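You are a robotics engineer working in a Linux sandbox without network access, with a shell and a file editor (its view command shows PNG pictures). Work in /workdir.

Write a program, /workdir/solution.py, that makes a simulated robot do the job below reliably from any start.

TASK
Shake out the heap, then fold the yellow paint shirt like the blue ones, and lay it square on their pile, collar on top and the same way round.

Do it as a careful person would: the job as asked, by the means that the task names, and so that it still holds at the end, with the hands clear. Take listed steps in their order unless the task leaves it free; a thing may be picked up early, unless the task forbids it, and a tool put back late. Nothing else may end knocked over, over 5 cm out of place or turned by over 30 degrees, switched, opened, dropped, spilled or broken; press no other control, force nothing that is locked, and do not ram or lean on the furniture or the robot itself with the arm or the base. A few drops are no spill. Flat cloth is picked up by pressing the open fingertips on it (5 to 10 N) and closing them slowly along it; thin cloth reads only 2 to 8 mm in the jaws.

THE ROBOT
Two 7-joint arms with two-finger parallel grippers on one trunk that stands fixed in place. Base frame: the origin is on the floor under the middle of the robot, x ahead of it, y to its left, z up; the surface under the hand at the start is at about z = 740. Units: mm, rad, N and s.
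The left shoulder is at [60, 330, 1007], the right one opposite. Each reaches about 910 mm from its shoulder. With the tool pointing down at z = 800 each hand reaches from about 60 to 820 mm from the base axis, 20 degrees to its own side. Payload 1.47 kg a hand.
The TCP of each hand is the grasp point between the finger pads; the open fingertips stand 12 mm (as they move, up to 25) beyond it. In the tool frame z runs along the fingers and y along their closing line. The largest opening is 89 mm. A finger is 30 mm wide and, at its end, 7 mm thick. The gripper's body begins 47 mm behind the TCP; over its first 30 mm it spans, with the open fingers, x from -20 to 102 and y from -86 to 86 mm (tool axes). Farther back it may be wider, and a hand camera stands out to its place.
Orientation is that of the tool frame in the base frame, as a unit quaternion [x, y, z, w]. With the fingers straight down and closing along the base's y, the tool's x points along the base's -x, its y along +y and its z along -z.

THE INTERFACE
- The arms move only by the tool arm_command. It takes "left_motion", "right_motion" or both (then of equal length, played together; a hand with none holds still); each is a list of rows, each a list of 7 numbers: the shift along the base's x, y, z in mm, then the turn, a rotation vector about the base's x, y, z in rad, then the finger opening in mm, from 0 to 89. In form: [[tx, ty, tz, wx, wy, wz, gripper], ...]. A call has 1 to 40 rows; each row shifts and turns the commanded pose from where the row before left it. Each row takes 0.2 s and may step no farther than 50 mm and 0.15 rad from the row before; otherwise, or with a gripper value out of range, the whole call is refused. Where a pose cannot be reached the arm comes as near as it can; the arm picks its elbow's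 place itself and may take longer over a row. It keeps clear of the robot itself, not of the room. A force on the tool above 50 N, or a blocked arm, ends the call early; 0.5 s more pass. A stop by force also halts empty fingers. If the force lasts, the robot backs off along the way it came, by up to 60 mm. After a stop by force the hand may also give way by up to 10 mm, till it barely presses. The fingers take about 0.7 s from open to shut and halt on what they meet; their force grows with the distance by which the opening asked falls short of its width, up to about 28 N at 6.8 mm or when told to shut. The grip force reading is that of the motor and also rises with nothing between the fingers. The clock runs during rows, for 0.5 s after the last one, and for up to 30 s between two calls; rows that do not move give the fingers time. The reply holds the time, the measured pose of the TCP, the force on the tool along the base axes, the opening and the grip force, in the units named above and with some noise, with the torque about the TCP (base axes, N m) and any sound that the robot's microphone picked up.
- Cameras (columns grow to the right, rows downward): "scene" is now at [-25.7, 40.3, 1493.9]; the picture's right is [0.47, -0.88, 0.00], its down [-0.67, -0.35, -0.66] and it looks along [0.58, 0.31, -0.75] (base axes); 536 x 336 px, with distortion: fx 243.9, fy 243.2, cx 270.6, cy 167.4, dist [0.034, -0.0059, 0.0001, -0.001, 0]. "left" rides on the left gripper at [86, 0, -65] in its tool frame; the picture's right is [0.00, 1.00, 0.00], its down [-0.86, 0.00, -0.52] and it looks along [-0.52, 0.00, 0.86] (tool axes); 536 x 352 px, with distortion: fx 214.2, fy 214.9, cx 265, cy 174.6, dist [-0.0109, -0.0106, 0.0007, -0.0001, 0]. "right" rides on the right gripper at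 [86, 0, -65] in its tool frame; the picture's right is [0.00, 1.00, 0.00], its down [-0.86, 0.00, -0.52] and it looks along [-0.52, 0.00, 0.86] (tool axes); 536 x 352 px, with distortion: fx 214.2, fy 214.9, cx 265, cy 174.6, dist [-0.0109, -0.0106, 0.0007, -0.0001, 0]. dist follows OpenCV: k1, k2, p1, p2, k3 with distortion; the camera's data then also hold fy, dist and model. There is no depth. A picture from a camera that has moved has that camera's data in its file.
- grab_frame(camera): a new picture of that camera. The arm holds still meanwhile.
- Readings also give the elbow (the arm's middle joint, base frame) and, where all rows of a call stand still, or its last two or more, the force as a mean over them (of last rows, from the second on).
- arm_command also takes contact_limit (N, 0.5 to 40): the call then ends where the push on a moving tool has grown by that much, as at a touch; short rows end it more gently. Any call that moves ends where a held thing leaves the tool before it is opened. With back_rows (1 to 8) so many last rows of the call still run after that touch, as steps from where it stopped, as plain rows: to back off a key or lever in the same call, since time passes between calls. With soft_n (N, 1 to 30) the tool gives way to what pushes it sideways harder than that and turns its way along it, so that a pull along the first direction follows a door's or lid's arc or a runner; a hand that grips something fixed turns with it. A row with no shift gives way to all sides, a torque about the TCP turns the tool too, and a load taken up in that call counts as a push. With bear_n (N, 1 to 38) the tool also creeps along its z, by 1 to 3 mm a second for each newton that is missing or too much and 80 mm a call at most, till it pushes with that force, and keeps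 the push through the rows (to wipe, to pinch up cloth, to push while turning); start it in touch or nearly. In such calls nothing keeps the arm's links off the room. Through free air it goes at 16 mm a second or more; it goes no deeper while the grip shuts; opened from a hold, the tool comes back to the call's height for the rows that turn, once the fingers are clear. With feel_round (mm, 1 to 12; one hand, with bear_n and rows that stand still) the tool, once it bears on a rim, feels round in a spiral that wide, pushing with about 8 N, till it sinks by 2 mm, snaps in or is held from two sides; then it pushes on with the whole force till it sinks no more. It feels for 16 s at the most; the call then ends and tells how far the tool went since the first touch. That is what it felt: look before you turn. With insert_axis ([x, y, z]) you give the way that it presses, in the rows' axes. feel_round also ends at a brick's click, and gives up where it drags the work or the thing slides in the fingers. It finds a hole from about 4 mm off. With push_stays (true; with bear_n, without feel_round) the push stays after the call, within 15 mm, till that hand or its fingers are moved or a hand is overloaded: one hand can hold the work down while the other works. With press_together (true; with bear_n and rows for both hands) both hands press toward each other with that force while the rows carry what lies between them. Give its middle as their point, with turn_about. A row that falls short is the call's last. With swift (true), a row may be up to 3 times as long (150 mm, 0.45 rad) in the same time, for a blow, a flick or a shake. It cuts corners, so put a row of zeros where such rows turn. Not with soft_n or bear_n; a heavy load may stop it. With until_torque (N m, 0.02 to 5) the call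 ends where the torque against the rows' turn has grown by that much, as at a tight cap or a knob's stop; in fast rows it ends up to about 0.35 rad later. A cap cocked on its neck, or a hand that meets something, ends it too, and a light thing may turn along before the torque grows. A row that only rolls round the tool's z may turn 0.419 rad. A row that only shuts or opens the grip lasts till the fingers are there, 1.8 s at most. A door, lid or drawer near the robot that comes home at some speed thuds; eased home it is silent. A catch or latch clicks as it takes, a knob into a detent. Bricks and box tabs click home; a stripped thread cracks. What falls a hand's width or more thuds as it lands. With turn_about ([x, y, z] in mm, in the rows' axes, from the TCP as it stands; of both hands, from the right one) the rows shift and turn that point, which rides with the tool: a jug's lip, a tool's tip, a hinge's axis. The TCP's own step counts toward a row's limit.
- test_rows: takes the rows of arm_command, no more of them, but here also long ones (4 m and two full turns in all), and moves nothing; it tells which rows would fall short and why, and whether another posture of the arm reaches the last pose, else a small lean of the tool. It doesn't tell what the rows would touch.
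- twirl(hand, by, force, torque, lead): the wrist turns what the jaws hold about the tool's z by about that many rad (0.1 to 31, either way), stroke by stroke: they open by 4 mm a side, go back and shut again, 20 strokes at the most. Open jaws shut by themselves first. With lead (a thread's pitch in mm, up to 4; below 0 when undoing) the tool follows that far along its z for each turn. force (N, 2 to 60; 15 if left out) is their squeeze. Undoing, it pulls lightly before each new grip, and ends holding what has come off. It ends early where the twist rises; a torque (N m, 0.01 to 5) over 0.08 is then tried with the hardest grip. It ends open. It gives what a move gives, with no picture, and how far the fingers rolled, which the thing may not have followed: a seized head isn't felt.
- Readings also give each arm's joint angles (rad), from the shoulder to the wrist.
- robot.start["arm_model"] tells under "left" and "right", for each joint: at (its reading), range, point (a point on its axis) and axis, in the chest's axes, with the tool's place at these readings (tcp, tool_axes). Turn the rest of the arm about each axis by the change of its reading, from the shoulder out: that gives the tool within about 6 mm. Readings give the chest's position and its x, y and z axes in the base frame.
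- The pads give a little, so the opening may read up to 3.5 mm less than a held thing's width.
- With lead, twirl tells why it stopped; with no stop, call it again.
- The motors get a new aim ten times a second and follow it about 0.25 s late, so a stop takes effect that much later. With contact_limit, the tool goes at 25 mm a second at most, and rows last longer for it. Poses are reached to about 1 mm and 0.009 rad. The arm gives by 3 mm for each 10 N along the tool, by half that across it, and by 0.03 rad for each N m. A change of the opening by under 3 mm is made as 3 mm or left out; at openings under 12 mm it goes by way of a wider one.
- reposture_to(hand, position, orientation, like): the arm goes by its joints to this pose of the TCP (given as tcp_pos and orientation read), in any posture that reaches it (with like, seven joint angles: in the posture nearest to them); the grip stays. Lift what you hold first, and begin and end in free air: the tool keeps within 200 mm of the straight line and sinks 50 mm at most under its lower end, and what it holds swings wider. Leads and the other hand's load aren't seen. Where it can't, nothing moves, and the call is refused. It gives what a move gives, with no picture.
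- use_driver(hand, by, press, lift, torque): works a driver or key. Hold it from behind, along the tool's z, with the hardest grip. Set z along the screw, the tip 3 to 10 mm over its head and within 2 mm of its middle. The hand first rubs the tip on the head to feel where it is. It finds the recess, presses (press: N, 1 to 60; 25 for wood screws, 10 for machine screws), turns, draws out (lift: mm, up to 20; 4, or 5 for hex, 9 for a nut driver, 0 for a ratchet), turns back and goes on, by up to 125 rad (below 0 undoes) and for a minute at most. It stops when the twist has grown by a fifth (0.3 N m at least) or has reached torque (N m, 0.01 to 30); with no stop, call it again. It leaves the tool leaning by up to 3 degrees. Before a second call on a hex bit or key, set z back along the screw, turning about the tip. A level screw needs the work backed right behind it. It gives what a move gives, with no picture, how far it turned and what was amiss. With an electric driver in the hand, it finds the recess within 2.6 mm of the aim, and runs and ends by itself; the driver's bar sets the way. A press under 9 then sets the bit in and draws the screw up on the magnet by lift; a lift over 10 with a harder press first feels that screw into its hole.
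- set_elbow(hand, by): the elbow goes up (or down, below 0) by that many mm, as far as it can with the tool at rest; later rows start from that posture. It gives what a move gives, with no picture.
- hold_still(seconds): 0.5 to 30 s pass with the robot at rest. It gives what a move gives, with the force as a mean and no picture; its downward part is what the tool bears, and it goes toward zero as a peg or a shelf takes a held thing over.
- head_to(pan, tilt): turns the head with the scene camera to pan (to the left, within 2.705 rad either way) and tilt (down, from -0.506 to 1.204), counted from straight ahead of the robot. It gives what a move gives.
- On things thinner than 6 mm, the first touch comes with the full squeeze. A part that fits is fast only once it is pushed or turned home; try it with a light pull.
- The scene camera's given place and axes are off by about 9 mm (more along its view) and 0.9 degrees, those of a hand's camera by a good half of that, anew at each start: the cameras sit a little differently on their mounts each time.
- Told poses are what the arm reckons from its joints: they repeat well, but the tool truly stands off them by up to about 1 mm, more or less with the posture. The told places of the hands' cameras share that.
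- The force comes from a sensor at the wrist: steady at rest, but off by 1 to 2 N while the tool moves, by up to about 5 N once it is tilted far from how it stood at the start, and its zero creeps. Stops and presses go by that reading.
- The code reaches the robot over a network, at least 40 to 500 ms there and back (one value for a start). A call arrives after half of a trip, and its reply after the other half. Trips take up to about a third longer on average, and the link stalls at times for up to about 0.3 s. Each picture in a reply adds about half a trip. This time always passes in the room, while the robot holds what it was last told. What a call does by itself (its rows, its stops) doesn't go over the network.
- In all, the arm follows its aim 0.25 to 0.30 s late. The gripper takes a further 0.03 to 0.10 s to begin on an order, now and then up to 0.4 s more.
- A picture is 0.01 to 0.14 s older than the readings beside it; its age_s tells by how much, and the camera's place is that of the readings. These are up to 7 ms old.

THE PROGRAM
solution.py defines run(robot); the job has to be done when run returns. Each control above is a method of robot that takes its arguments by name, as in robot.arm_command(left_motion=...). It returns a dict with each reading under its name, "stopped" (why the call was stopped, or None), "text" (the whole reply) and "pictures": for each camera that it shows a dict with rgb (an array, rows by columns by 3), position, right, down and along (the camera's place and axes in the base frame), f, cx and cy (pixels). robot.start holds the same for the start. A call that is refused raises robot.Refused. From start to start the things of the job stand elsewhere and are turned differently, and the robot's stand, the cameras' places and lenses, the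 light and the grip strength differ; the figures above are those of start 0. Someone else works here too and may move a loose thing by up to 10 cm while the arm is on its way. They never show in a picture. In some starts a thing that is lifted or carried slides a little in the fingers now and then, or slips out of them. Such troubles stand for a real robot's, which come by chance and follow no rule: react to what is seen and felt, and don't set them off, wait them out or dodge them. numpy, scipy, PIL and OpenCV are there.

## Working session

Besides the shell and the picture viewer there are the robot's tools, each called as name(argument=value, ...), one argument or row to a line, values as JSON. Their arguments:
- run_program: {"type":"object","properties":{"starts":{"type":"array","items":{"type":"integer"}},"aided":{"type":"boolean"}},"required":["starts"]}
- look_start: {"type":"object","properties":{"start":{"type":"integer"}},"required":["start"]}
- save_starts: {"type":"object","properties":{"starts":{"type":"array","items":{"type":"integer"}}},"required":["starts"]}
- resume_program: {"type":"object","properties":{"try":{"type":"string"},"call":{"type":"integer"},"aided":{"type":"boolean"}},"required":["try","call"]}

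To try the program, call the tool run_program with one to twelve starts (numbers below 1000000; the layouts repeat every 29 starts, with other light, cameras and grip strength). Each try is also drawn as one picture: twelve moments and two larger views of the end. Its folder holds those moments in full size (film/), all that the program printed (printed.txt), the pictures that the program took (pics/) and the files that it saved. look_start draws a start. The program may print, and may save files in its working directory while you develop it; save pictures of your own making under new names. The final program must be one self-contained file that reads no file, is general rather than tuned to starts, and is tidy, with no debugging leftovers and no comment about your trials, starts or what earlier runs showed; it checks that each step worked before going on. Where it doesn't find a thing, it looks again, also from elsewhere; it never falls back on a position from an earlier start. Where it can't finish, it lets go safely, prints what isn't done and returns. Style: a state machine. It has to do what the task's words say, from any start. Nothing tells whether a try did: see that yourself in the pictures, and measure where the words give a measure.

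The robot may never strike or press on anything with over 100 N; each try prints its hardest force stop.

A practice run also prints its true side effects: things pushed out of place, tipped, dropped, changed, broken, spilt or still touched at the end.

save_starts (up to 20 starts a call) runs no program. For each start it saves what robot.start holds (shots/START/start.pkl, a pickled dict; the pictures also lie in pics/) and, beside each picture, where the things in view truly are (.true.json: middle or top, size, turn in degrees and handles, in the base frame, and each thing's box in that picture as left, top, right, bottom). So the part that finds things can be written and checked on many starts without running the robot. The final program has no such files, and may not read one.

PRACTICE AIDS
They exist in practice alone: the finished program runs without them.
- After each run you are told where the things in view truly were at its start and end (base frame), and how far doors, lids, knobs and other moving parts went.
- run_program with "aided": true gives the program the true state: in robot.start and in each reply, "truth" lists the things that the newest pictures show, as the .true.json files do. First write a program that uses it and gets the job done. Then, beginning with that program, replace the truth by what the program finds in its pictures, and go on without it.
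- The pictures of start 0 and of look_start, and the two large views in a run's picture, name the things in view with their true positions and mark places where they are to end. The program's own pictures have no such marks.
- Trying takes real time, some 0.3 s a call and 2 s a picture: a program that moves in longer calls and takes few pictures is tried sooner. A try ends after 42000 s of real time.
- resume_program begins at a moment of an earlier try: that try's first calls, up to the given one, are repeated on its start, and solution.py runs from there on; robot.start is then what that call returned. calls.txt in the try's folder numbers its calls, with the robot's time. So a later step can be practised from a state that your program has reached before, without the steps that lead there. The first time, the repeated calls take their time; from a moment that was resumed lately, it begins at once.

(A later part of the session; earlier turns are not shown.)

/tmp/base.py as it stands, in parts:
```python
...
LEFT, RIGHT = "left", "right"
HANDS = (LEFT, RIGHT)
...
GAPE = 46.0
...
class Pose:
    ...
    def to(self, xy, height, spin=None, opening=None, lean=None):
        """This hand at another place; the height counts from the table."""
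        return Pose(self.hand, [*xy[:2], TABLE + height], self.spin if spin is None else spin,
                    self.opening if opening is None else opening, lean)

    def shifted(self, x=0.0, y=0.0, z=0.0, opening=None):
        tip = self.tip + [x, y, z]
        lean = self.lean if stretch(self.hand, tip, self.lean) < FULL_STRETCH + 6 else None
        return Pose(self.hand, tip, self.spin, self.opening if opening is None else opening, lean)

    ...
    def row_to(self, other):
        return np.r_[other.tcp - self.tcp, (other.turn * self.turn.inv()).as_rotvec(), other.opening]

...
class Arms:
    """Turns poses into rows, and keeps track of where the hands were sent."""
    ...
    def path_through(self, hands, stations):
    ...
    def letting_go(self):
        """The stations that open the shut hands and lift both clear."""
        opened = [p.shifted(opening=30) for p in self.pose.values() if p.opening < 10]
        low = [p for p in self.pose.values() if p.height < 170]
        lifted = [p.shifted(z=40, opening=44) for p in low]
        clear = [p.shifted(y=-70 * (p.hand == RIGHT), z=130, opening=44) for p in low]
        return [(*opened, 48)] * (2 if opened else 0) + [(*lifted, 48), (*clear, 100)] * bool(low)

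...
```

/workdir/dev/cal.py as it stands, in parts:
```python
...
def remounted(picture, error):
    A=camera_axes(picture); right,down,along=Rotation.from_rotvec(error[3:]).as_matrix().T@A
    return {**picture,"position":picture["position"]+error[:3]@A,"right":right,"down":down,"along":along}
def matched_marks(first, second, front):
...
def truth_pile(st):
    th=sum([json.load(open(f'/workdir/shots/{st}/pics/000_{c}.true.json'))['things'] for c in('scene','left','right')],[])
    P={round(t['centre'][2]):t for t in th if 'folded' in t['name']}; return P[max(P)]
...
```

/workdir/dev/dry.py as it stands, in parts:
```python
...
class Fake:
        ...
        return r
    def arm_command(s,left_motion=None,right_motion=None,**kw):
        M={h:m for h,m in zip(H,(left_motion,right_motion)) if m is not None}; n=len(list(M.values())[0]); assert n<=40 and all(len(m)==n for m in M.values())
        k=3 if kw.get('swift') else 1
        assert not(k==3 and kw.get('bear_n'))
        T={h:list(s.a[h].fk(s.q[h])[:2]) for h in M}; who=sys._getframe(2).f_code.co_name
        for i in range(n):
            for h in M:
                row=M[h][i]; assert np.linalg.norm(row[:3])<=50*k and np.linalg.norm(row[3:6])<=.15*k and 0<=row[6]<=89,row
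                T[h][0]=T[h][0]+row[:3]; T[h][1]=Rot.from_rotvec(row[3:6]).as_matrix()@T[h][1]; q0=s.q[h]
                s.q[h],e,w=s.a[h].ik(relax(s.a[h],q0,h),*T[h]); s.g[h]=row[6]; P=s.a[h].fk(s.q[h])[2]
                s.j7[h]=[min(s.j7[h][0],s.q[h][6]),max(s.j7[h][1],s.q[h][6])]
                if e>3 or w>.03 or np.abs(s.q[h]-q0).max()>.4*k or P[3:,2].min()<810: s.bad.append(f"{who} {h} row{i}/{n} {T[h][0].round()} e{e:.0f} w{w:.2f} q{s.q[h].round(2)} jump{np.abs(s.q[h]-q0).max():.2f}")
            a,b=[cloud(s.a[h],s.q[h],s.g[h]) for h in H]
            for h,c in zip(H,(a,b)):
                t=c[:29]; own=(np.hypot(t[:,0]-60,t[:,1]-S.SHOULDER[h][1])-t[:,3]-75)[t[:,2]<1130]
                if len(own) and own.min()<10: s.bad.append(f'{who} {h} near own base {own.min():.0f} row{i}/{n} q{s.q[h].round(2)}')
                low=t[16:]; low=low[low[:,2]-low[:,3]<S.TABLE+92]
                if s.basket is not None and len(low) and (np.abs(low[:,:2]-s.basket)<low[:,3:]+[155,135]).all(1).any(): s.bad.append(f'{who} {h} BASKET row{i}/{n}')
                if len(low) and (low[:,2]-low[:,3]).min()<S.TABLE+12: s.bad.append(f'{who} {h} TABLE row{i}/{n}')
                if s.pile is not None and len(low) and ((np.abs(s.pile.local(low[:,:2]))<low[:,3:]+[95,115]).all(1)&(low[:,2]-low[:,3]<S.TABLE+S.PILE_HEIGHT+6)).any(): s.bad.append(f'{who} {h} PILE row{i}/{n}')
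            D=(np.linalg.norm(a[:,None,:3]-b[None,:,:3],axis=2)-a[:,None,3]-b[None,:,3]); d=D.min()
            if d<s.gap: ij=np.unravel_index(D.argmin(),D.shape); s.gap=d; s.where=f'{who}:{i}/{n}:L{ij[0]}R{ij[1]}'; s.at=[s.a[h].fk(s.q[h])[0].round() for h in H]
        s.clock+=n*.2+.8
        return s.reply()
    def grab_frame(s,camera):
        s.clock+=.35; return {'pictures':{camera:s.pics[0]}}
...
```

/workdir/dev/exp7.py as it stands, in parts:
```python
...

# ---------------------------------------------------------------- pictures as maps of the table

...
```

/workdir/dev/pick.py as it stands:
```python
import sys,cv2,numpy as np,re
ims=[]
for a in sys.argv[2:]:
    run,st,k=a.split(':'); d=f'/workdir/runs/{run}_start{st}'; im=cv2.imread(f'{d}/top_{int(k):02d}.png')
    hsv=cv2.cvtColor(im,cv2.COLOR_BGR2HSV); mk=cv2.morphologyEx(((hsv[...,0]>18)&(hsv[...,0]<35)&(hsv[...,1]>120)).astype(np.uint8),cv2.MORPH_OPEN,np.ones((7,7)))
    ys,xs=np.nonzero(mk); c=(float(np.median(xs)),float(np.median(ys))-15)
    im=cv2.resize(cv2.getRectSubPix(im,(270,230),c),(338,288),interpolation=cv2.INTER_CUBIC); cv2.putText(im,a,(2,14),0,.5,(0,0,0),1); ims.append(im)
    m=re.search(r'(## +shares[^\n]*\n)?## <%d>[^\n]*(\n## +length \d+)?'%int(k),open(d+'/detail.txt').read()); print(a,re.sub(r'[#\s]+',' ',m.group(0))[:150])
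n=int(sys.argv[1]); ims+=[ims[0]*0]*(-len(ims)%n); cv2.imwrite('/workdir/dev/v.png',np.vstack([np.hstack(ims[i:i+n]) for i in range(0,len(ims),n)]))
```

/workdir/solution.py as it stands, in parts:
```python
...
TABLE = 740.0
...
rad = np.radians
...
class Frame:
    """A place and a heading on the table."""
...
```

View /workdir/dev/v.png

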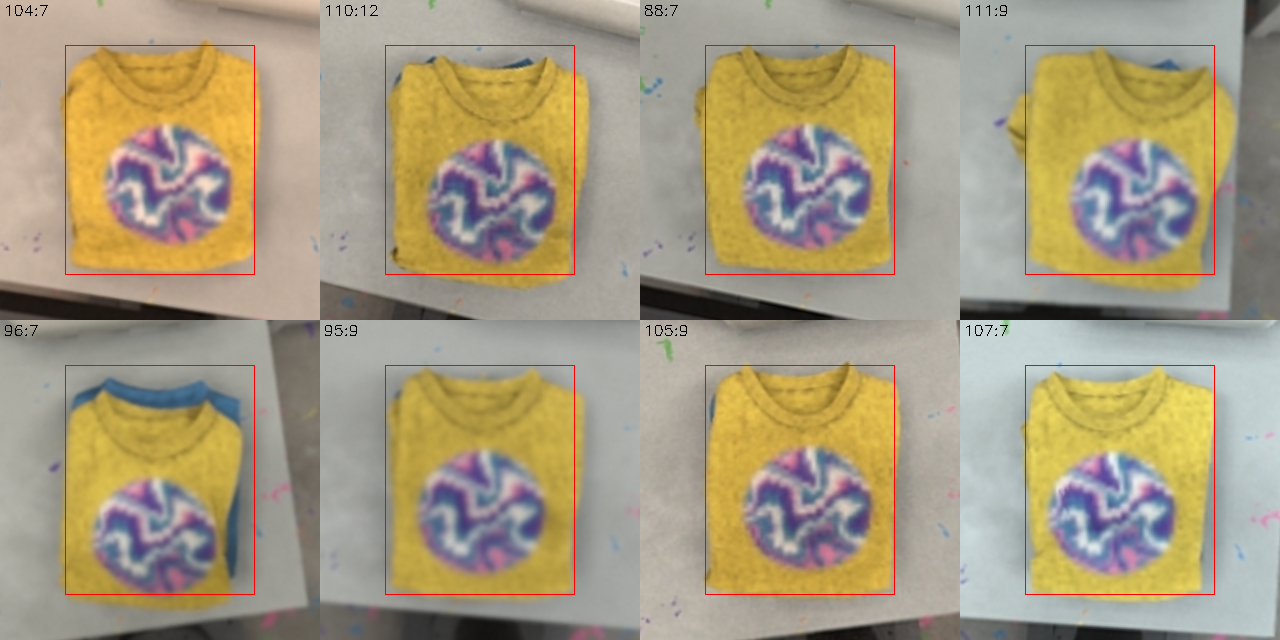

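```bash
cd /workdir; python3 dev/stagev.py runs/011_start{110,111,104,96,105,88,95,107}
```

```text
110  s W[168, 170, 172, 172, 175, 176] H[[-18, 8], [33, -13]] p W[174, 178, 178] H[[-20, 197], [37, 221]]
111  s W[160, 168, 170, 170, 174, 176] H[[-16, 9], [28, 2]] p W[175, 174, 170] H[[-31, 202], [20, 209]]
104  s W[170, 169, 176, 176, 176, 172] H[[-38, 3], [29, 0]] p W[178, 176, 178] H[[-30, 193], [45, 196]]
96  s W[162, 162, 170, 168, 170, 168] H[[-23, -1], [31, -2]] p W[170, 172, 160] H[[-10, 206], [36, 219]]
105  s W[166, 168, 174, 178, 182, 176] H[[-38, 6], [21, -2]] p W[178, 182, 174] H[[-49, 183], [27, 195]]
88  s W[164, 164, 170, 170, 178, 169] H[[-17, 8], [23, 0]] p W[176, 178, 166] H[[-14, 195], [19, 205]]
95  s W[159, 164, 167, 170, 175, 174] H[[-7, 8], [18, -2]] p W[178, 174, 174] H[[-8, 198], [22, 210]]
107  s W[162, 166, 170, 164, 168, 172] H[[-24, 5], [18, -3]] p W[170, 172, 172] H[[-18, 196], [23, 206]]
```

View /workdir/dev/v.png

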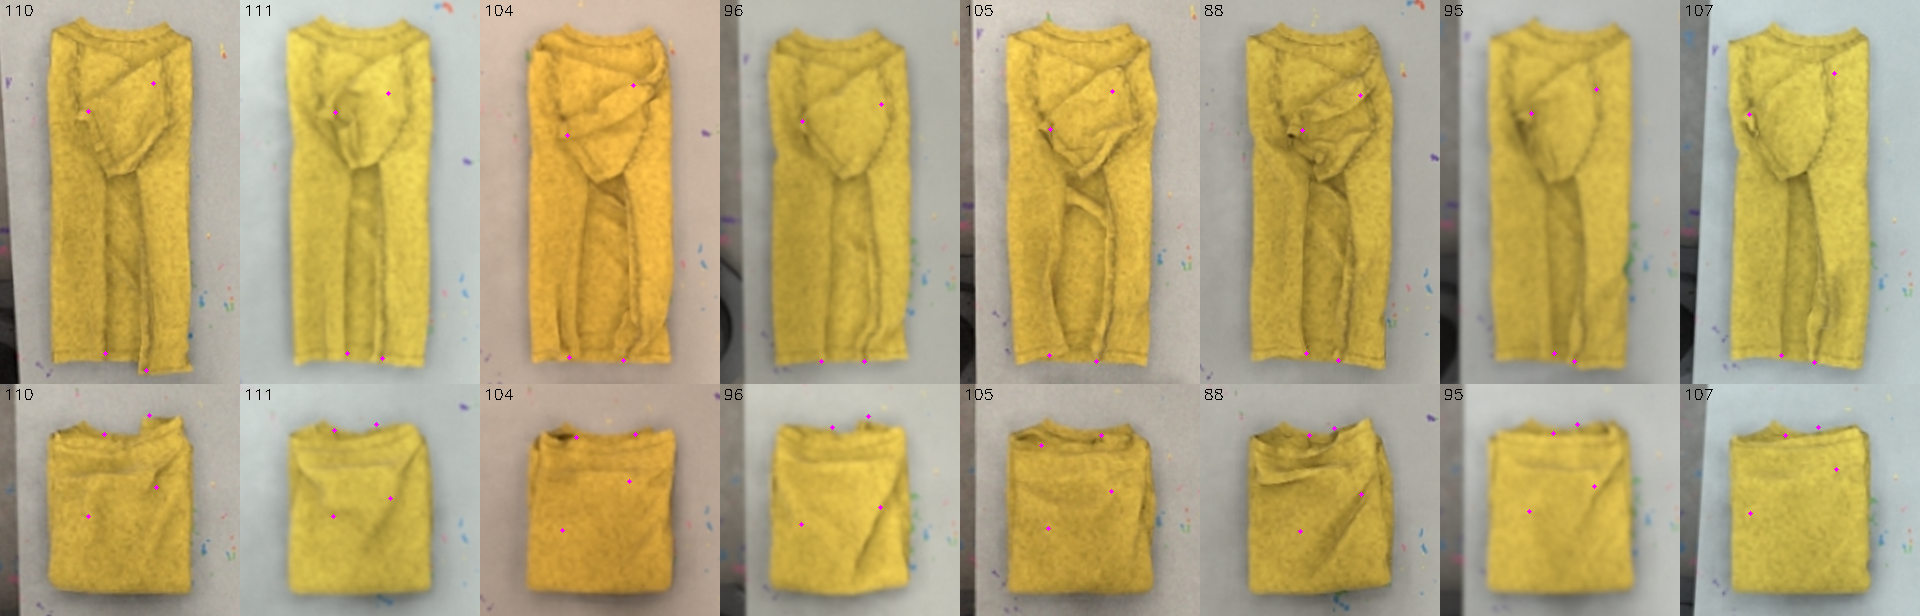

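```bash
cd /workdir; cat > dev/hang.py <<'EOF'
import sys,re,numpy as np
for d in sys.argv[1:]:
    L=open(d+'/detail.txt').read().split('\n'); s=d.split('start')[-1]; out=''
    i=[k for k,l in enumerate(L) if l.startswith('##  hanging')][-1]; j=[k for k,l in enumerate(L) if l.startswith('##  laid')][-1]
    for k in (i-4,i,j):
        l,r=[np.array(eval(re.search(r'\[.*?\]',L[k-n]).group(0))) for n in (3,2)]; own=np.array(eval(re.search(r'own (\[\[.*?\]\])',L[k-1]).group(1))); neck=np.array(eval(re.search(r'neck (\[.*?\])',L[k-1]).group(1)))
        a=(l-r)[:2]; a/=np.linalg.norm(a); n=np.array([a[1],-a[0]]); c=(l+r)/2
        f=lambda p:'(%4d %4d %4d)'%((p-c)[:2]@a,(p-c)[:2]@n,p[2]-c[2]); H=sorted(own[:2],key=lambda p:-(p-c)[:2]@a)
        out+=' | '+(f(H[0])+f(H[1])+' n'+f(neck) if k>=i else 'w %s'%[re.search(r' w (\S+)',L[k-n]).group(1) for n in (3,2)])
    print('%4s'%s,out)
EOF
python3 dev/hang.py runs/011_start{110,111,104,96,105,88,95,107} runs/010_start{80,81,54,56,82,63,50} runs/009_start{39,41,48,57}
cat > dev/stereo.py <<'EOF'
import sys,pickle,glob; sys.path[:0]=['/workdir/dev','/workdir']
import numpy as np,cv2
from solution import *
from cal import truth_pile
def samp(p,X):
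    ray=X-p['position']; d=ray@p['along']; x,y=ray@p['right']/d,ray@p['down']/d; k1,k2,p1,p2,k3=p['dist']; r2=x*x+y*y; g=1+r2*(k1+r2*k2)
    return cv2.remap(p['rgb'].astype(np.float32),(p['f']*(x*g+2*p1*x*y+p2*(r2+2*x*x))+p['cx']).astype(np.float32),(p['fy']*(y*g+p1*(r2+2*y*y)+2*p2*x*y)+p['cy']).astype(np.float32),cv2.INTER_CUBIC)
ims=[]
for d in sys.argv[1:]:
    st=int(d.split('start')[-1]); T=truth_pile(st%29); F=Frame(T['centre'][:2],rad(T['yaw']+90)); P=pickle.load(open(d+'/stereo_a.pkl','rb'))
    u=np.arange(-130,130,1.); U,Vv=np.meshgrid(u,-u); xy=F.origin+U[...,None]*F.u+Vv[...,None]*F.v; C=[]; hs=np.arange(30,95,1.5)
    for h in hs:
        I=[np.log(samp(p,np.dstack([xy,U*0+TABLE+h])).clip(0).sum(-1)+30) for p in P]; I=[cv2.GaussianBlur(i,(0,0),.8)-cv2.GaussianBlur(i,(0,0),4) for i in I]; G=lambda a:cv2.GaussianBlur(a,(0,0),7)
        C.append(sum(G(I[a]*I[b])/np.sqrt(G(I[a]**2)*G(I[b]**2)) for a,b in((0,1),(1,2),(0,2))))
    Hh=hs[np.argmax(C,0)]-42; m=(abs(U)<75)&(abs(Vv)<95); print(st,'pct',np.percentile(Hh[m],[5,50,95]).round(),'mid profile',[int(np.median(Hh[130-v-3:130-v+3,100:160])) for v in range(-100,101,20)])
    im=cv2.applyColorMap(np.clip(Hh*255/45,0,255).astype(np.uint8),cv2.COLORMAP_JET); im[(abs(U)>94)|(abs(Vv)>114)]//=4; cv2.putText(im,str(st),(3,13),0,.5,(255,255,255))
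    ims.append(np.vstack([im,cv2.resize(cv2.getRectSubPix(P[0]['rgb'][:,:,::-1].copy(),(200,200),(380.,165.)),(260,260))]))
cv2.imwrite('/workdir/dev/v.png',np.hstack(ims))
EOF
python3 dev/stereo.py runs/011_start{110,111,104,96,105,88,107}
```

```text
 110  | w ['6.1', '6.1'] | (  57   -8 -219)( -38  -39 -199) n(   0    9 -223) | (  64  168  -28)( -61  115  -25) n(  -8  186  -37)
 111  | w ['3.7', '6.4'] | (  90  -19 -231)( -42  -16 -213) n(  -4   26 -230) | ( 107  164  -55)( -63  145  -20) n( -19  200  -37)
 104  | w ['7.2', '7.2'] | (  69  -27 -204)( -39  -37 -196) n(   5   11 -230) | (  92  158  -36)( -55  142  -37) n(   4  194  -37)
  96  | w ['8.0', '8.0'] | (  39  -21 -221)( -13  -14 -203) n(   0   12 -212) | (  47  175  -38)( -24  165  -32) n(   0  170  -36)
 105  | w ['4.8', '7.5'] | (  59  -35 -209)( -39  -43 -193) n(  13    4 -232) | (  71  159  -33)( -44  145  -37) n(   1  201  -37)
  88  | w ['7.6', '6.8'] | (  83  -28 -217)( -16  -10 -203) n(  12   16 -227) | (  92  156  -37)( -35  154  -26) n(   2  190  -38)
  95  | w ['5.7', '7.3'] | (  45  -20 -216)( -30  -17 -206) n(   6   17 -230) | (  57  172  -29)( -32  151  -25) n(   4  196  -38)
 107  | w ['5.9', '6.6'] | (  50  -24 -210)( -17  -17 -202) n(  17   12 -230) | (  56  169  -37)( -30  153  -27) n(  13  196  -37)
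  80  | w ['7.7', '5.9'] | (  61  -16 -200)( -46  -36 -195) n(  12    7 -242) | (  77  159  -35)( -54  157  -35) n(  13  205  -38)
  81  | w ['7.3', '4.3'] | (  79  -21 -187)( -46  -35 -180) n(   9    6 -249) | (  88  122  -32)( -69  144  -31) n(  10  214  -39)
  54  | w ['7.9', '5.9'] | (  68  -27 -183)( -48  -31 -197) n(  -1   -3 -242) | (  81  128  -26)( -60  162  -37) n(  -1  202  -37)
  56  | w ['8.1', '6.8'] | (  58  -23 -176)( -30  -34 -192) n(  -3    3 -246) | (  72  135  -29)( -46  152  -38) n(   0  212  -38)
  82  | w ['8.1', '4.3'] | (  62  -30 -178)( -67  -60 -186) n(   5   17 -250) | (  78  122  -32)( -79  138  -32) n(  14  214  -37)
  63  | w ['6.5', '5.9'] | (  78  -22 -209)( -32  -18 -206) n(  10   12 -238) | ( 111  156  -44)( -47  167  -36) n(   3  205  -38)
  50  | w ['5.9', '6.8'] | (  72  -19 -208)( -35  -41 -190) n(   3    7 -236) | (  95  163  -37)( -51  127  -21) n(  -1  201  -38)
  39  | w ['6.3', '6.3'] | (  75  -28 -206)( -38  -18 -206) n(  17   12 -235) | ( 108  158  -41)( -54  160  -31) n(  15  201  -37)
  41  | w ['6.1', '7.2'] | (  54  -15 -203)( -47  -25 -196) n(   4    8 -236) | (  47  171  -34)( -67  144  -30) n(  -5  202  -38)
  48  | w ['4.4', '6.4'] | (  60  -18 -219)( -38  -22 -196) n(   8   17 -235) | (  69  155  -27)( -44  135  -25) n(   2  199  -38)
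  57  | w ['6.4', '6.8'] | (  53  -25 -207)( -48  -36 -196) n(   3    2 -229) | (  57  160  -37)( -63  151  -37) n(  -3  191  -38)
110 pct [10. 34. 44.] mid profile [30, 36, 39, 37, 38, 39, 37, 28, 16, 12, 9]
111 pct [10. 28. 40.] mid profile [19, 21, 27, 28, 25, 25, 28, 21, 15, 10, 7]
104 pct [ 6. 26. 33.] mid profile [21, 18, 21, 24, 27, 31, 31, 28, 15, 1, -4]
96 pct [-8. 20. 30.] mid profile [18, 18, 18, 18, 21, 27, 28, 21, 3, -10, -12]
105 pct [14. 28. 38.] mid profile [27, 30, 31, 27, 25, 28, 31, 30, 24, 9, 4]
88 pct [14. 30. 39.] mid profile [22, 22, 27, 27, 27, 31, 34, 34, 24, 1, 0]
107 pct [ 8. 26. 32.] mid profile [24, 21, 24, 21, 22, 25, 27, 27, 19, 3, 1]
```

View /workdir/dev/v.png

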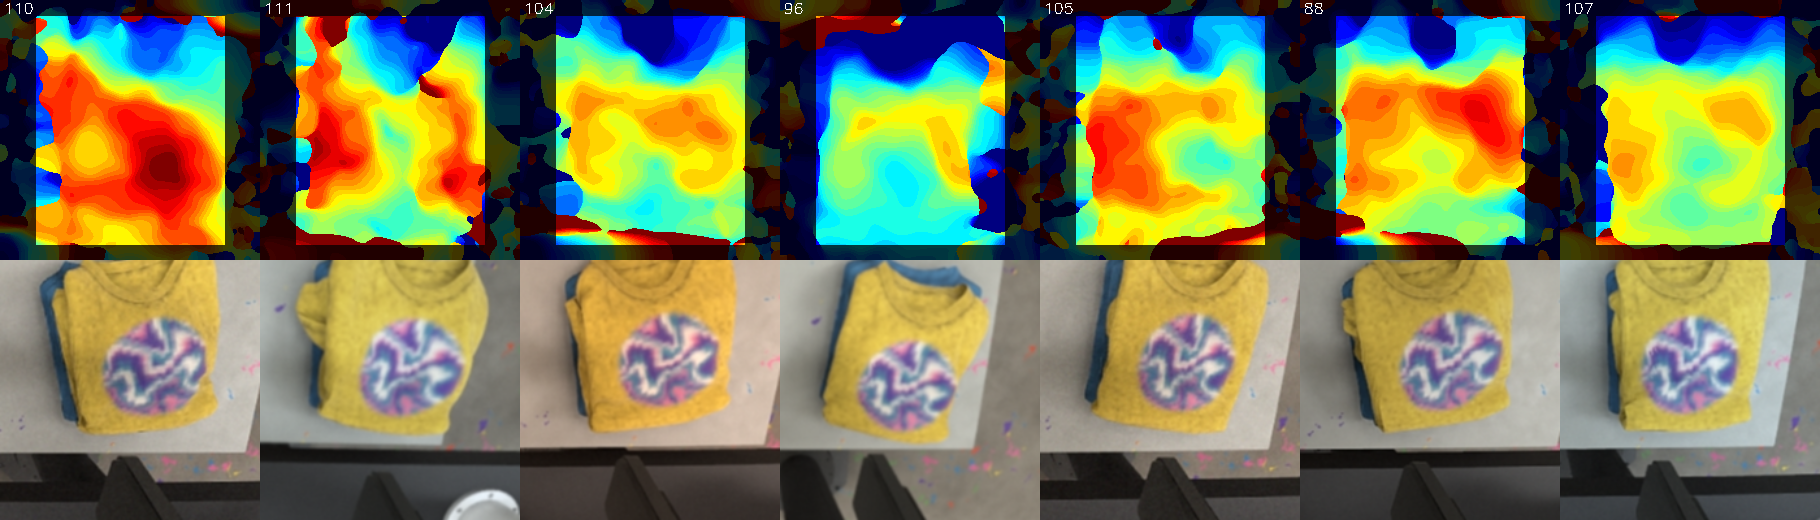

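```bash
cd /workdir; python3 dev/pick.py 5 011:101:{2,3,4,5,6} 011:102:{8,9,10} 011:111:{3,4} 011:95:{3,4} 011:105:{3,4} 011:94:3
```

```text
011:101:2  shares [1. 1. 0.12 0. ] near [166. 162. 175. -0. -0.] <2> score 0.41 area 92832 print 876 heading 158
011:101:3  shares [0. 0.7 0.79 1. ] near [55. 69. 77. 86. 92.] <3> score 0.39 area 94272 print 0 heading 84
011:101:4  shares [1. 1. 0.71 0.79] near [89. 89. 81. 75. 81.] <4> score 0.43 area 101068 print 1556 heading 93
011:101:5  shares [1. 1. 0.83 0.84] near [102. 87. 72. 41. 44.] <5> score 0.45 area 97128 print 0 heading 100
011:101:6  shares [0. 0.7 0.83 0.79] near [90. 89. 80. 68. 59.] <6> score 0.30 area 93560 print 1648 heading 97
011:102:8  shares [0.16 0.3 1. 1. ] near [ 53. 65. 78. 92. 106.] <8> score 0.37 area 90756 print 2496 heading 79
011:102:9  shares [0. 0.7 0.83 1. ] near [88. 91. 90. 89. 92.] <9> score 0.37 area 100992 print 0 heading 89
011:102:10  shares [0.16 0.65 0.83 1. ] near [88. 92. 91. 94. 97.] <10> score 0.38 area 104544 print 1660 heading 89
011:111:3  shares [0. 0.48 0.67 0.89] near [91. 92. 93. 92. 96.] <3> score 0.33 area 95312 print 1820 heading 87
011:111:4  shares [1. 1. 0.92 0.16] near [83. 80. 75. 76. 85.] <4> score 0.44 area 95948 print 0 heading 91
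011:95:3  shares [0. 0.7 0.79 1. ] near [95. 93. 89. 90. 92.] <3> score 0.41 area 100372 print 2348 heading 86
011:95:4  shares [0. 0.7 0.5 0.84] near [94. 89. 79. 63. 57.] <4> score 0.30 area 88560 print 0 heading 97
011:105:3  shares [1. 1. 0.71 0.63] near [73. 77. 78. 79. 82.] <3> score 0.44 area 95800 print 1576 heading 88
011:105:4  shares [0.16 0.74 1. 1. ] near [86. 82. 74. 62. 69.] <4> score 0.38 area 96052 print 0 heading 94
011:94:3  shares [0. 0.43 1. 1. ] near [ 30. 72. 83. 90. 103.] <3> score 0.39 area 90844 print 2128 heading 83
```

View /workdir/dev/v.png

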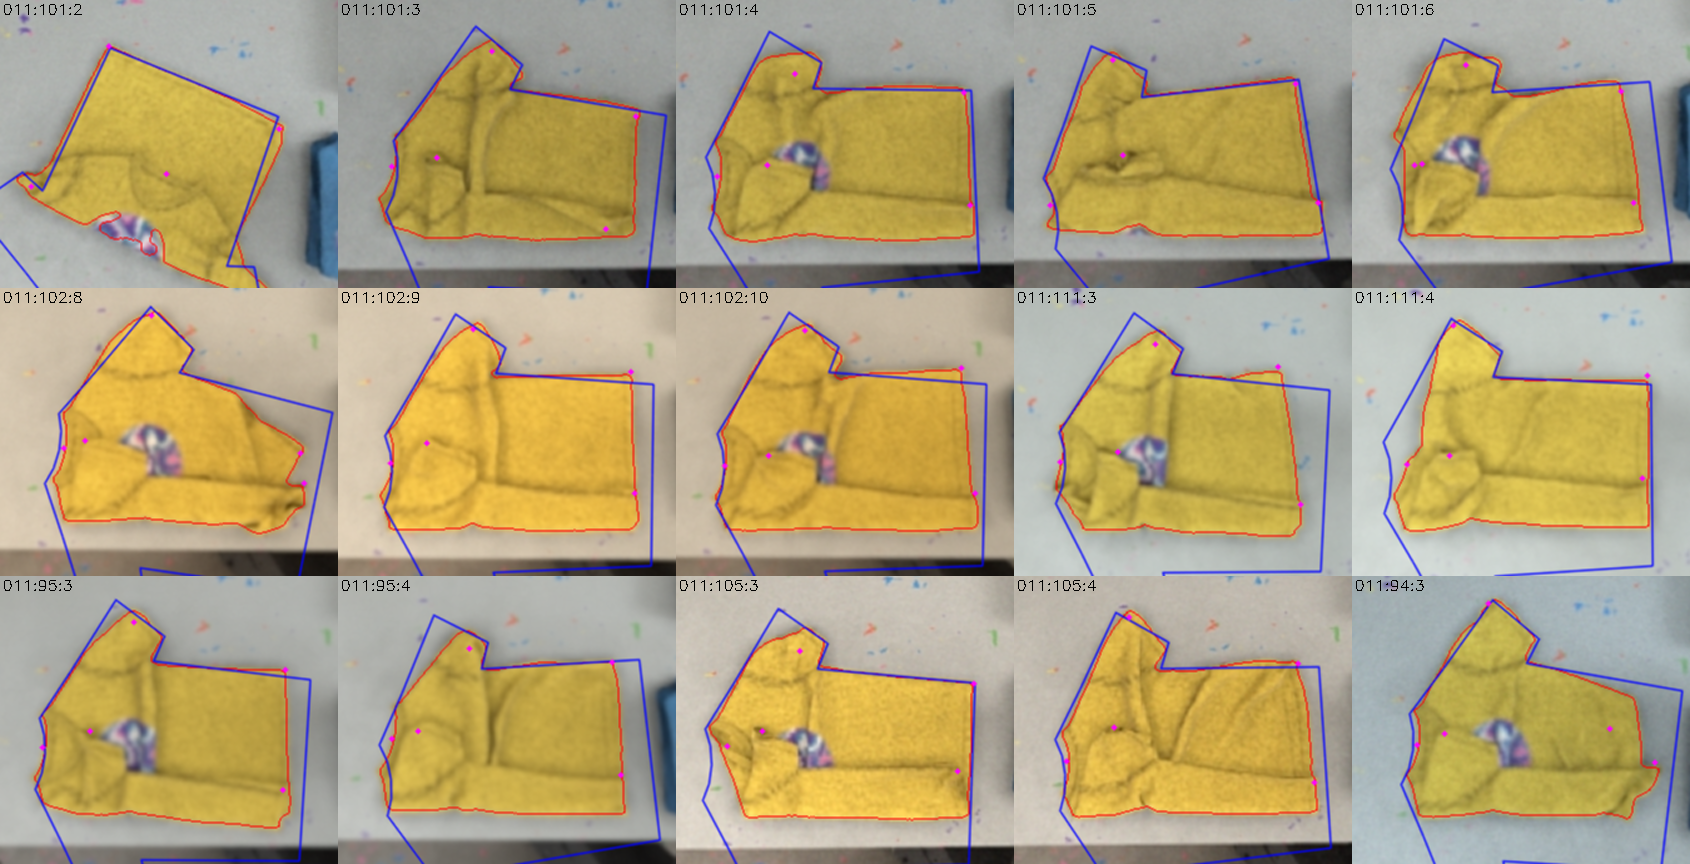

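```bash
cd /workdir; cat > dev/pleat.py <<'EOF'
import sys,re,glob,numpy as np
R=[]
for d in sys.argv[1:]:
    T=open(d+'/detail.txt').read(); s=d.split('/')[-1].replace('_start',':'); prev=None
    for m in re.finditer(r'##  (lay_by_side|lay_by_ends|smooth|shake)\n(.*?)## <(\d+)> score (\S+) area (\d+) print (\d+)',T,re.S):
        b=m.group(2)
        if 'interrupted' in b: prev=None; continue
        owns=re.findall(r'own (\[\[.*?\]\]) neck (\[.*?\])',b); own,neck=np.array(eval(owns[-1][0])),np.array(eval(owns[-1][1])); hem=own[:2]
        far=hem[np.argmax(hem[:,0])]; near=hem[np.argmin(hem[:,0])]; a=(far-near)[:2]/np.linalg.norm((far-near)[:2]); Ln=neck[1]-(near[1]+(far[1]-near[1])*0.25)
        if m.group(1)=='lay_by_side':
            span=float(re.search(r'span ([\d.]+)',b).group(1)); hu=re.findall(r'hold_up.*\n +l (\[.*?\]).* w (\S+).*\n +r (\[.*?\]).* w (\S+).*\n +own (\[\[.*?\]\]) neck (\[.*?\])',b)[-1]
            l,r,o,nk=np.array(eval(hu[0]))-[0,0,24],np.array(eval(hu[2]))-[0,0,24],np.array(eval(hu[4])),np.array(eval(hu[5]))
            dl=np.linalg.norm(o[2:]-l,axis=1).min(); dr=np.linalg.norm(o[:2]-r,axis=1).min(); e=(l-r)[:2]/np.linalg.norm((l-r)[:2]); lowS=o[2:][np.argmin(o[2:,2])]; lowH=o[:2][np.argmin(o[:2,2])]
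            R.append((Ln,span,dl,dr,(nk-l)[:2]@e,(lowS-l)[:2]@e,(lowH-r)[:2]@e,float(hu[1]),prev or 0,int(m.group(6))>400,s+':'+m.group(3)))
        prev=Ln if m.group(1)=='lay_by_side' else 0
R.sort(); print('len span dL dR neck lowS lowH wL prev up')
for r in R[::2]: print(' '.join('%4.0f'%x for x in r[:10]),r[10])
A=np.array([r[:10] for r in R],float); A=A[A[:,0]>330]; print(len(A),np.corrcoef(A.T)[0].round(2))
EOF
python3 dev/pleat.py runs/011_start* runs/010_start* runs/009_start*
```

```text
len span dL dR neck lowS lowH wL prev up
  98  283   21   48 -204 -295  -51    5    0    0 009:34:8
 275  318   12   16  -22  -11   33    4    0    1 010:54:3
 304  307   26   14   28  -39   51    3    0    1 010:67:7
 321  309   14   18    8  -34  -10    4  207    0 010:56:4
 339  340   18   19  -17  -70   38    4    0    1 009:39:3
 345  326   19   13   32  -56   47    2  419    1 011:101:6
 354  341    7   37  -23 -103   14    2    0    0 011:101:3
 361  326   22   25   40  -72   44    3    0    1 011:94:3
 364  320   15   23   42  -79   30    5  384    0 011:95:4
 367  325   20   24   13  -79   18    4    0    1 010:82:3
 373  335   15   28   30  -85    8    3    0    1 011:105:3
 377  349   25    9   32  -87   36    2    0    0 010:30:8
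 379  303   20   20   57  -64   34    4  374    0 011:111:4
 381  336   15   14   30  -76   50    3  408    1 011:101:8
 384  350   13   30   10  -94   61    3    0    1 011:95:3
 386  341   24   14   28  -98   -5    3    0    1 010:80:3
 388  340   21   10   44  -87   30    3  382    0 011:102:9
 389  333   19   16   54  -75   46    3    0    0 010:81:7
 390  341   26   20   41  -73    9    3    0    1 011:110:8
 394  349   21   18   18 -125   24    3  321    1 010:56:5
 395  346   25   32   56  -69   14    3    0    1 009:41:4
 396  307   27   31   57  -58   27    3    0    0 011:113:12
 397  325   15   24   53  -76  -11    5    0    0 010:63:6
 400  319   11   18   60  -76   28    3  354    1 011:101:4
 401  349   30   16   34  -87   37    3    0    1 011:107:3
 403  328   14   22   40  -55   50    3  354    1 010:81:5
 403  328   13   19   43  -73   39    4  369    1 009:45:10
 404  328   27   19   51  -64   34    3  341    0 011:104:4
 405  321   16   17   58  -58   34    3  377    0 011:113:4
 405  325   28   20   48  -58   40    3    0    0 010:54:5
 406  308   14   19   64  -32   60    4    0    0 010:74:5
 407  301   19   21   73  -26   19    4  394    0 011:105:6
 408  335   17   21   53  -71   24    3  428    0 011:95:6
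 409  333   20   20   48  -83   35    3  409    0 010:63:8
 410  321   14   18   72  -21   14    2  380    0 009:48:4
 410  330   13   19   66  -57   18    3  404    0 011:111:6
 411  330   21   25   51  -81   36    3  339    0 009:39:4
 418  322   15   21   66  -39   34    3  387    1 009:45:8
 428  335   31   22   62  -10   40    4  364    0 011:95:5
69 [ 1.   -0.05  0.13 -0.16  0.66  0.41 -0.08  0.    0.47 -0.32]
```

```bash
cd /workdir; cp solution.py dev/exp8.py
cp solution.py dev/main.py; cat > solution.py <<'EOF'
import sys; sys.path.insert(0,'/workdir/dev')
import numpy as np, cv2
import main as M
from main import *
def run(robot):
    A=Arms(robot)
    for h in HANDS: A.pose[h]=A.pose[h].shifted(opening=0); p=A.pose[h]; print(h,p.tip.round(),np.degrees(p.spin).round(),np.degrees(p.lean).round(),robot.start[h+'_elbow'])
    cv2.imwrite('dbg_0.png',robot.grab_frame(camera='scene')['pictures']['scene']['rgb'][:,:,::-1])
    eye=A.pose[LEFT].to([370,290],420,spin=0,opening=89,lean=[rad(18),0]); park=A.pose[RIGHT].to([370,-170],270,spin=rad(50),opening=GAPE)
    path=A.path_through(HANDS,[*A.letting_go(),(eye,park,120),(eye,park,120)])
    mo={h+'_motion':[a[h].row_to(b[h]).tolist() for a,b in zip(path,path[1:])] for h in HANDS}
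    print(np.round(mo['right_motion'][:6],2).tolist())
    print('TEST',robot.test_rows(**mo)['text'][:600])
    r=robot.arm_command(**mo,swift=True); print('KEYS',[k for k in r if not k.startswith(('left','right'))]); t=r['text']; print('MOVE',t[:t.find('clock')][:700],'...',t[-400:])
    cv2.imwrite('dbg_1.png',robot.grab_frame(camera='scene')['pictures']['scene']['rgb'][:,:,::-1])
EOF
```

```text
(no output)
```

resume_program(
  try="011_start113",
  call=42,
  aided=true,
)

```text
start 113: the program ran to its end; ended at 129 s after 4 calls; force stops 0; side effects: paint shirt is still touched; picture: runs/012_start113/film.png
truly, at the start (base frame, mm): yellow paint shirt middle [472.0, 411.0, 772.0], its own corners (two of the hem, then the upper outer ends) [[551.0, 415.0, 741.0], [479.0, 407.0, 741.0], [423.0, 509.0, 741.0], [527.0, 334.0, 741.0]], the middle of its top edge [388.0, 433.0, 745.0], 20% lying open; folded paint shirt middle [369.0, 85.0, 771.0], turned -72.0 degrees; folded paint shirt middle [378.0, 95.0, 750.0], turned -74.0 degrees; shirt basket middle [697.0, 10.0, 782.0], turned 179.0 degrees
truly, at the end (base frame, mm): yellow paint shirt middle [369.0, 379.0, 754.0], its own corners (two of the hem, then the upper outer ends) [[403.0, 487.0, 754.0], [364.0, 473.0, 756.0], [420.0, 426.0, 744.0], [327.0, 375.0, 758.0]], the middle of its top edge [369.0, 490.0, 742.0], 26% lying open; folded paint shirt middle [378.0, 95.0, 750.0], turned -74.0 degrees; folded paint shirt middle [369.0, 85.0, 771.0], turned -72.0 degrees; thin pin middle [286.0, 835.0, 774.0], turned 90.0 degrees; thick pin middle [325.0, 836.0, 774.0], turned 90.0 degrees; thick pin middle [364.0, 835.0, 774.0], turned 90.0 degrees; pin block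 middle [345.0, 855.0, 753.0], turned -90.0 degrees; clamp knob middle [485.0, 855.0, 749.0], turned 90.0 degrees; guide peg middle [324.0, 875.0, 765.0], turned 90.0 degrees; thin pin middle [405.0, 876.0, 774.0], turned 90.0 degrees; thick pin middle [285.0, 876.0, 774.0], turned 90.0 degrees; thin pin middle [365.0, 876.0, 774.0], turned 90.0 degrees
left [433. 444. 773.] -4.0 [-16.   1.] [124.9, 590.1, 1137.0]
right [317. 448. 771.] -4.0 [33. 23.] [134.0, -48.0, 1069.0]
[[0.0, 0.0, 0.0, 0.0, 0.0, 0.0, 30.0], [0.0, 0.0, 0.0, 0.0, 0.0, 0.0, 30.0], [0.0, 0.0, 40.0, 0.0, 0.0, 0.0, 44.0], [0.0, -35.0, 45.0, 0.0, 0.0, 0.0, 44.0], [0.0, -35.0, 45.0, 0.0, 0.0, 0.0, 44.0], [12.81, -108.03, 23.8, -0.17, 0.05, 0.15, 46.0]]
TEST right hand would fall short: row 3, 4, 5 (row 3: the arm would meet the other arm; short by 35.0 mm and 0.0 rad; another posture of the arm reaches the last pose)
KEYS ['stopped', 'text', 'clock', 'chest position', 'chest axes', 'head pan, tilt', 'truth', 'pictures']
MOVE  ... .1]
right hand out of reach, approached as far as the arm can: row 3 (row 3: the arm would meet the other arm; short by 35.0 mm and 0.0 rad)
left joints allow a turn about the tool's z of: [2.618, -1.92]
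right joints allow a turn about the tool's z of: [1.047, -5.061]
chest position: [-0.1, -0.1, 1007.1]
chest axes: [[1.0, 0.0, 0.0], [0.0, 1.0, 0.0], [0.0, 0.0, 1.0]]
head pan, tilt: [0.642, 0.853]
```

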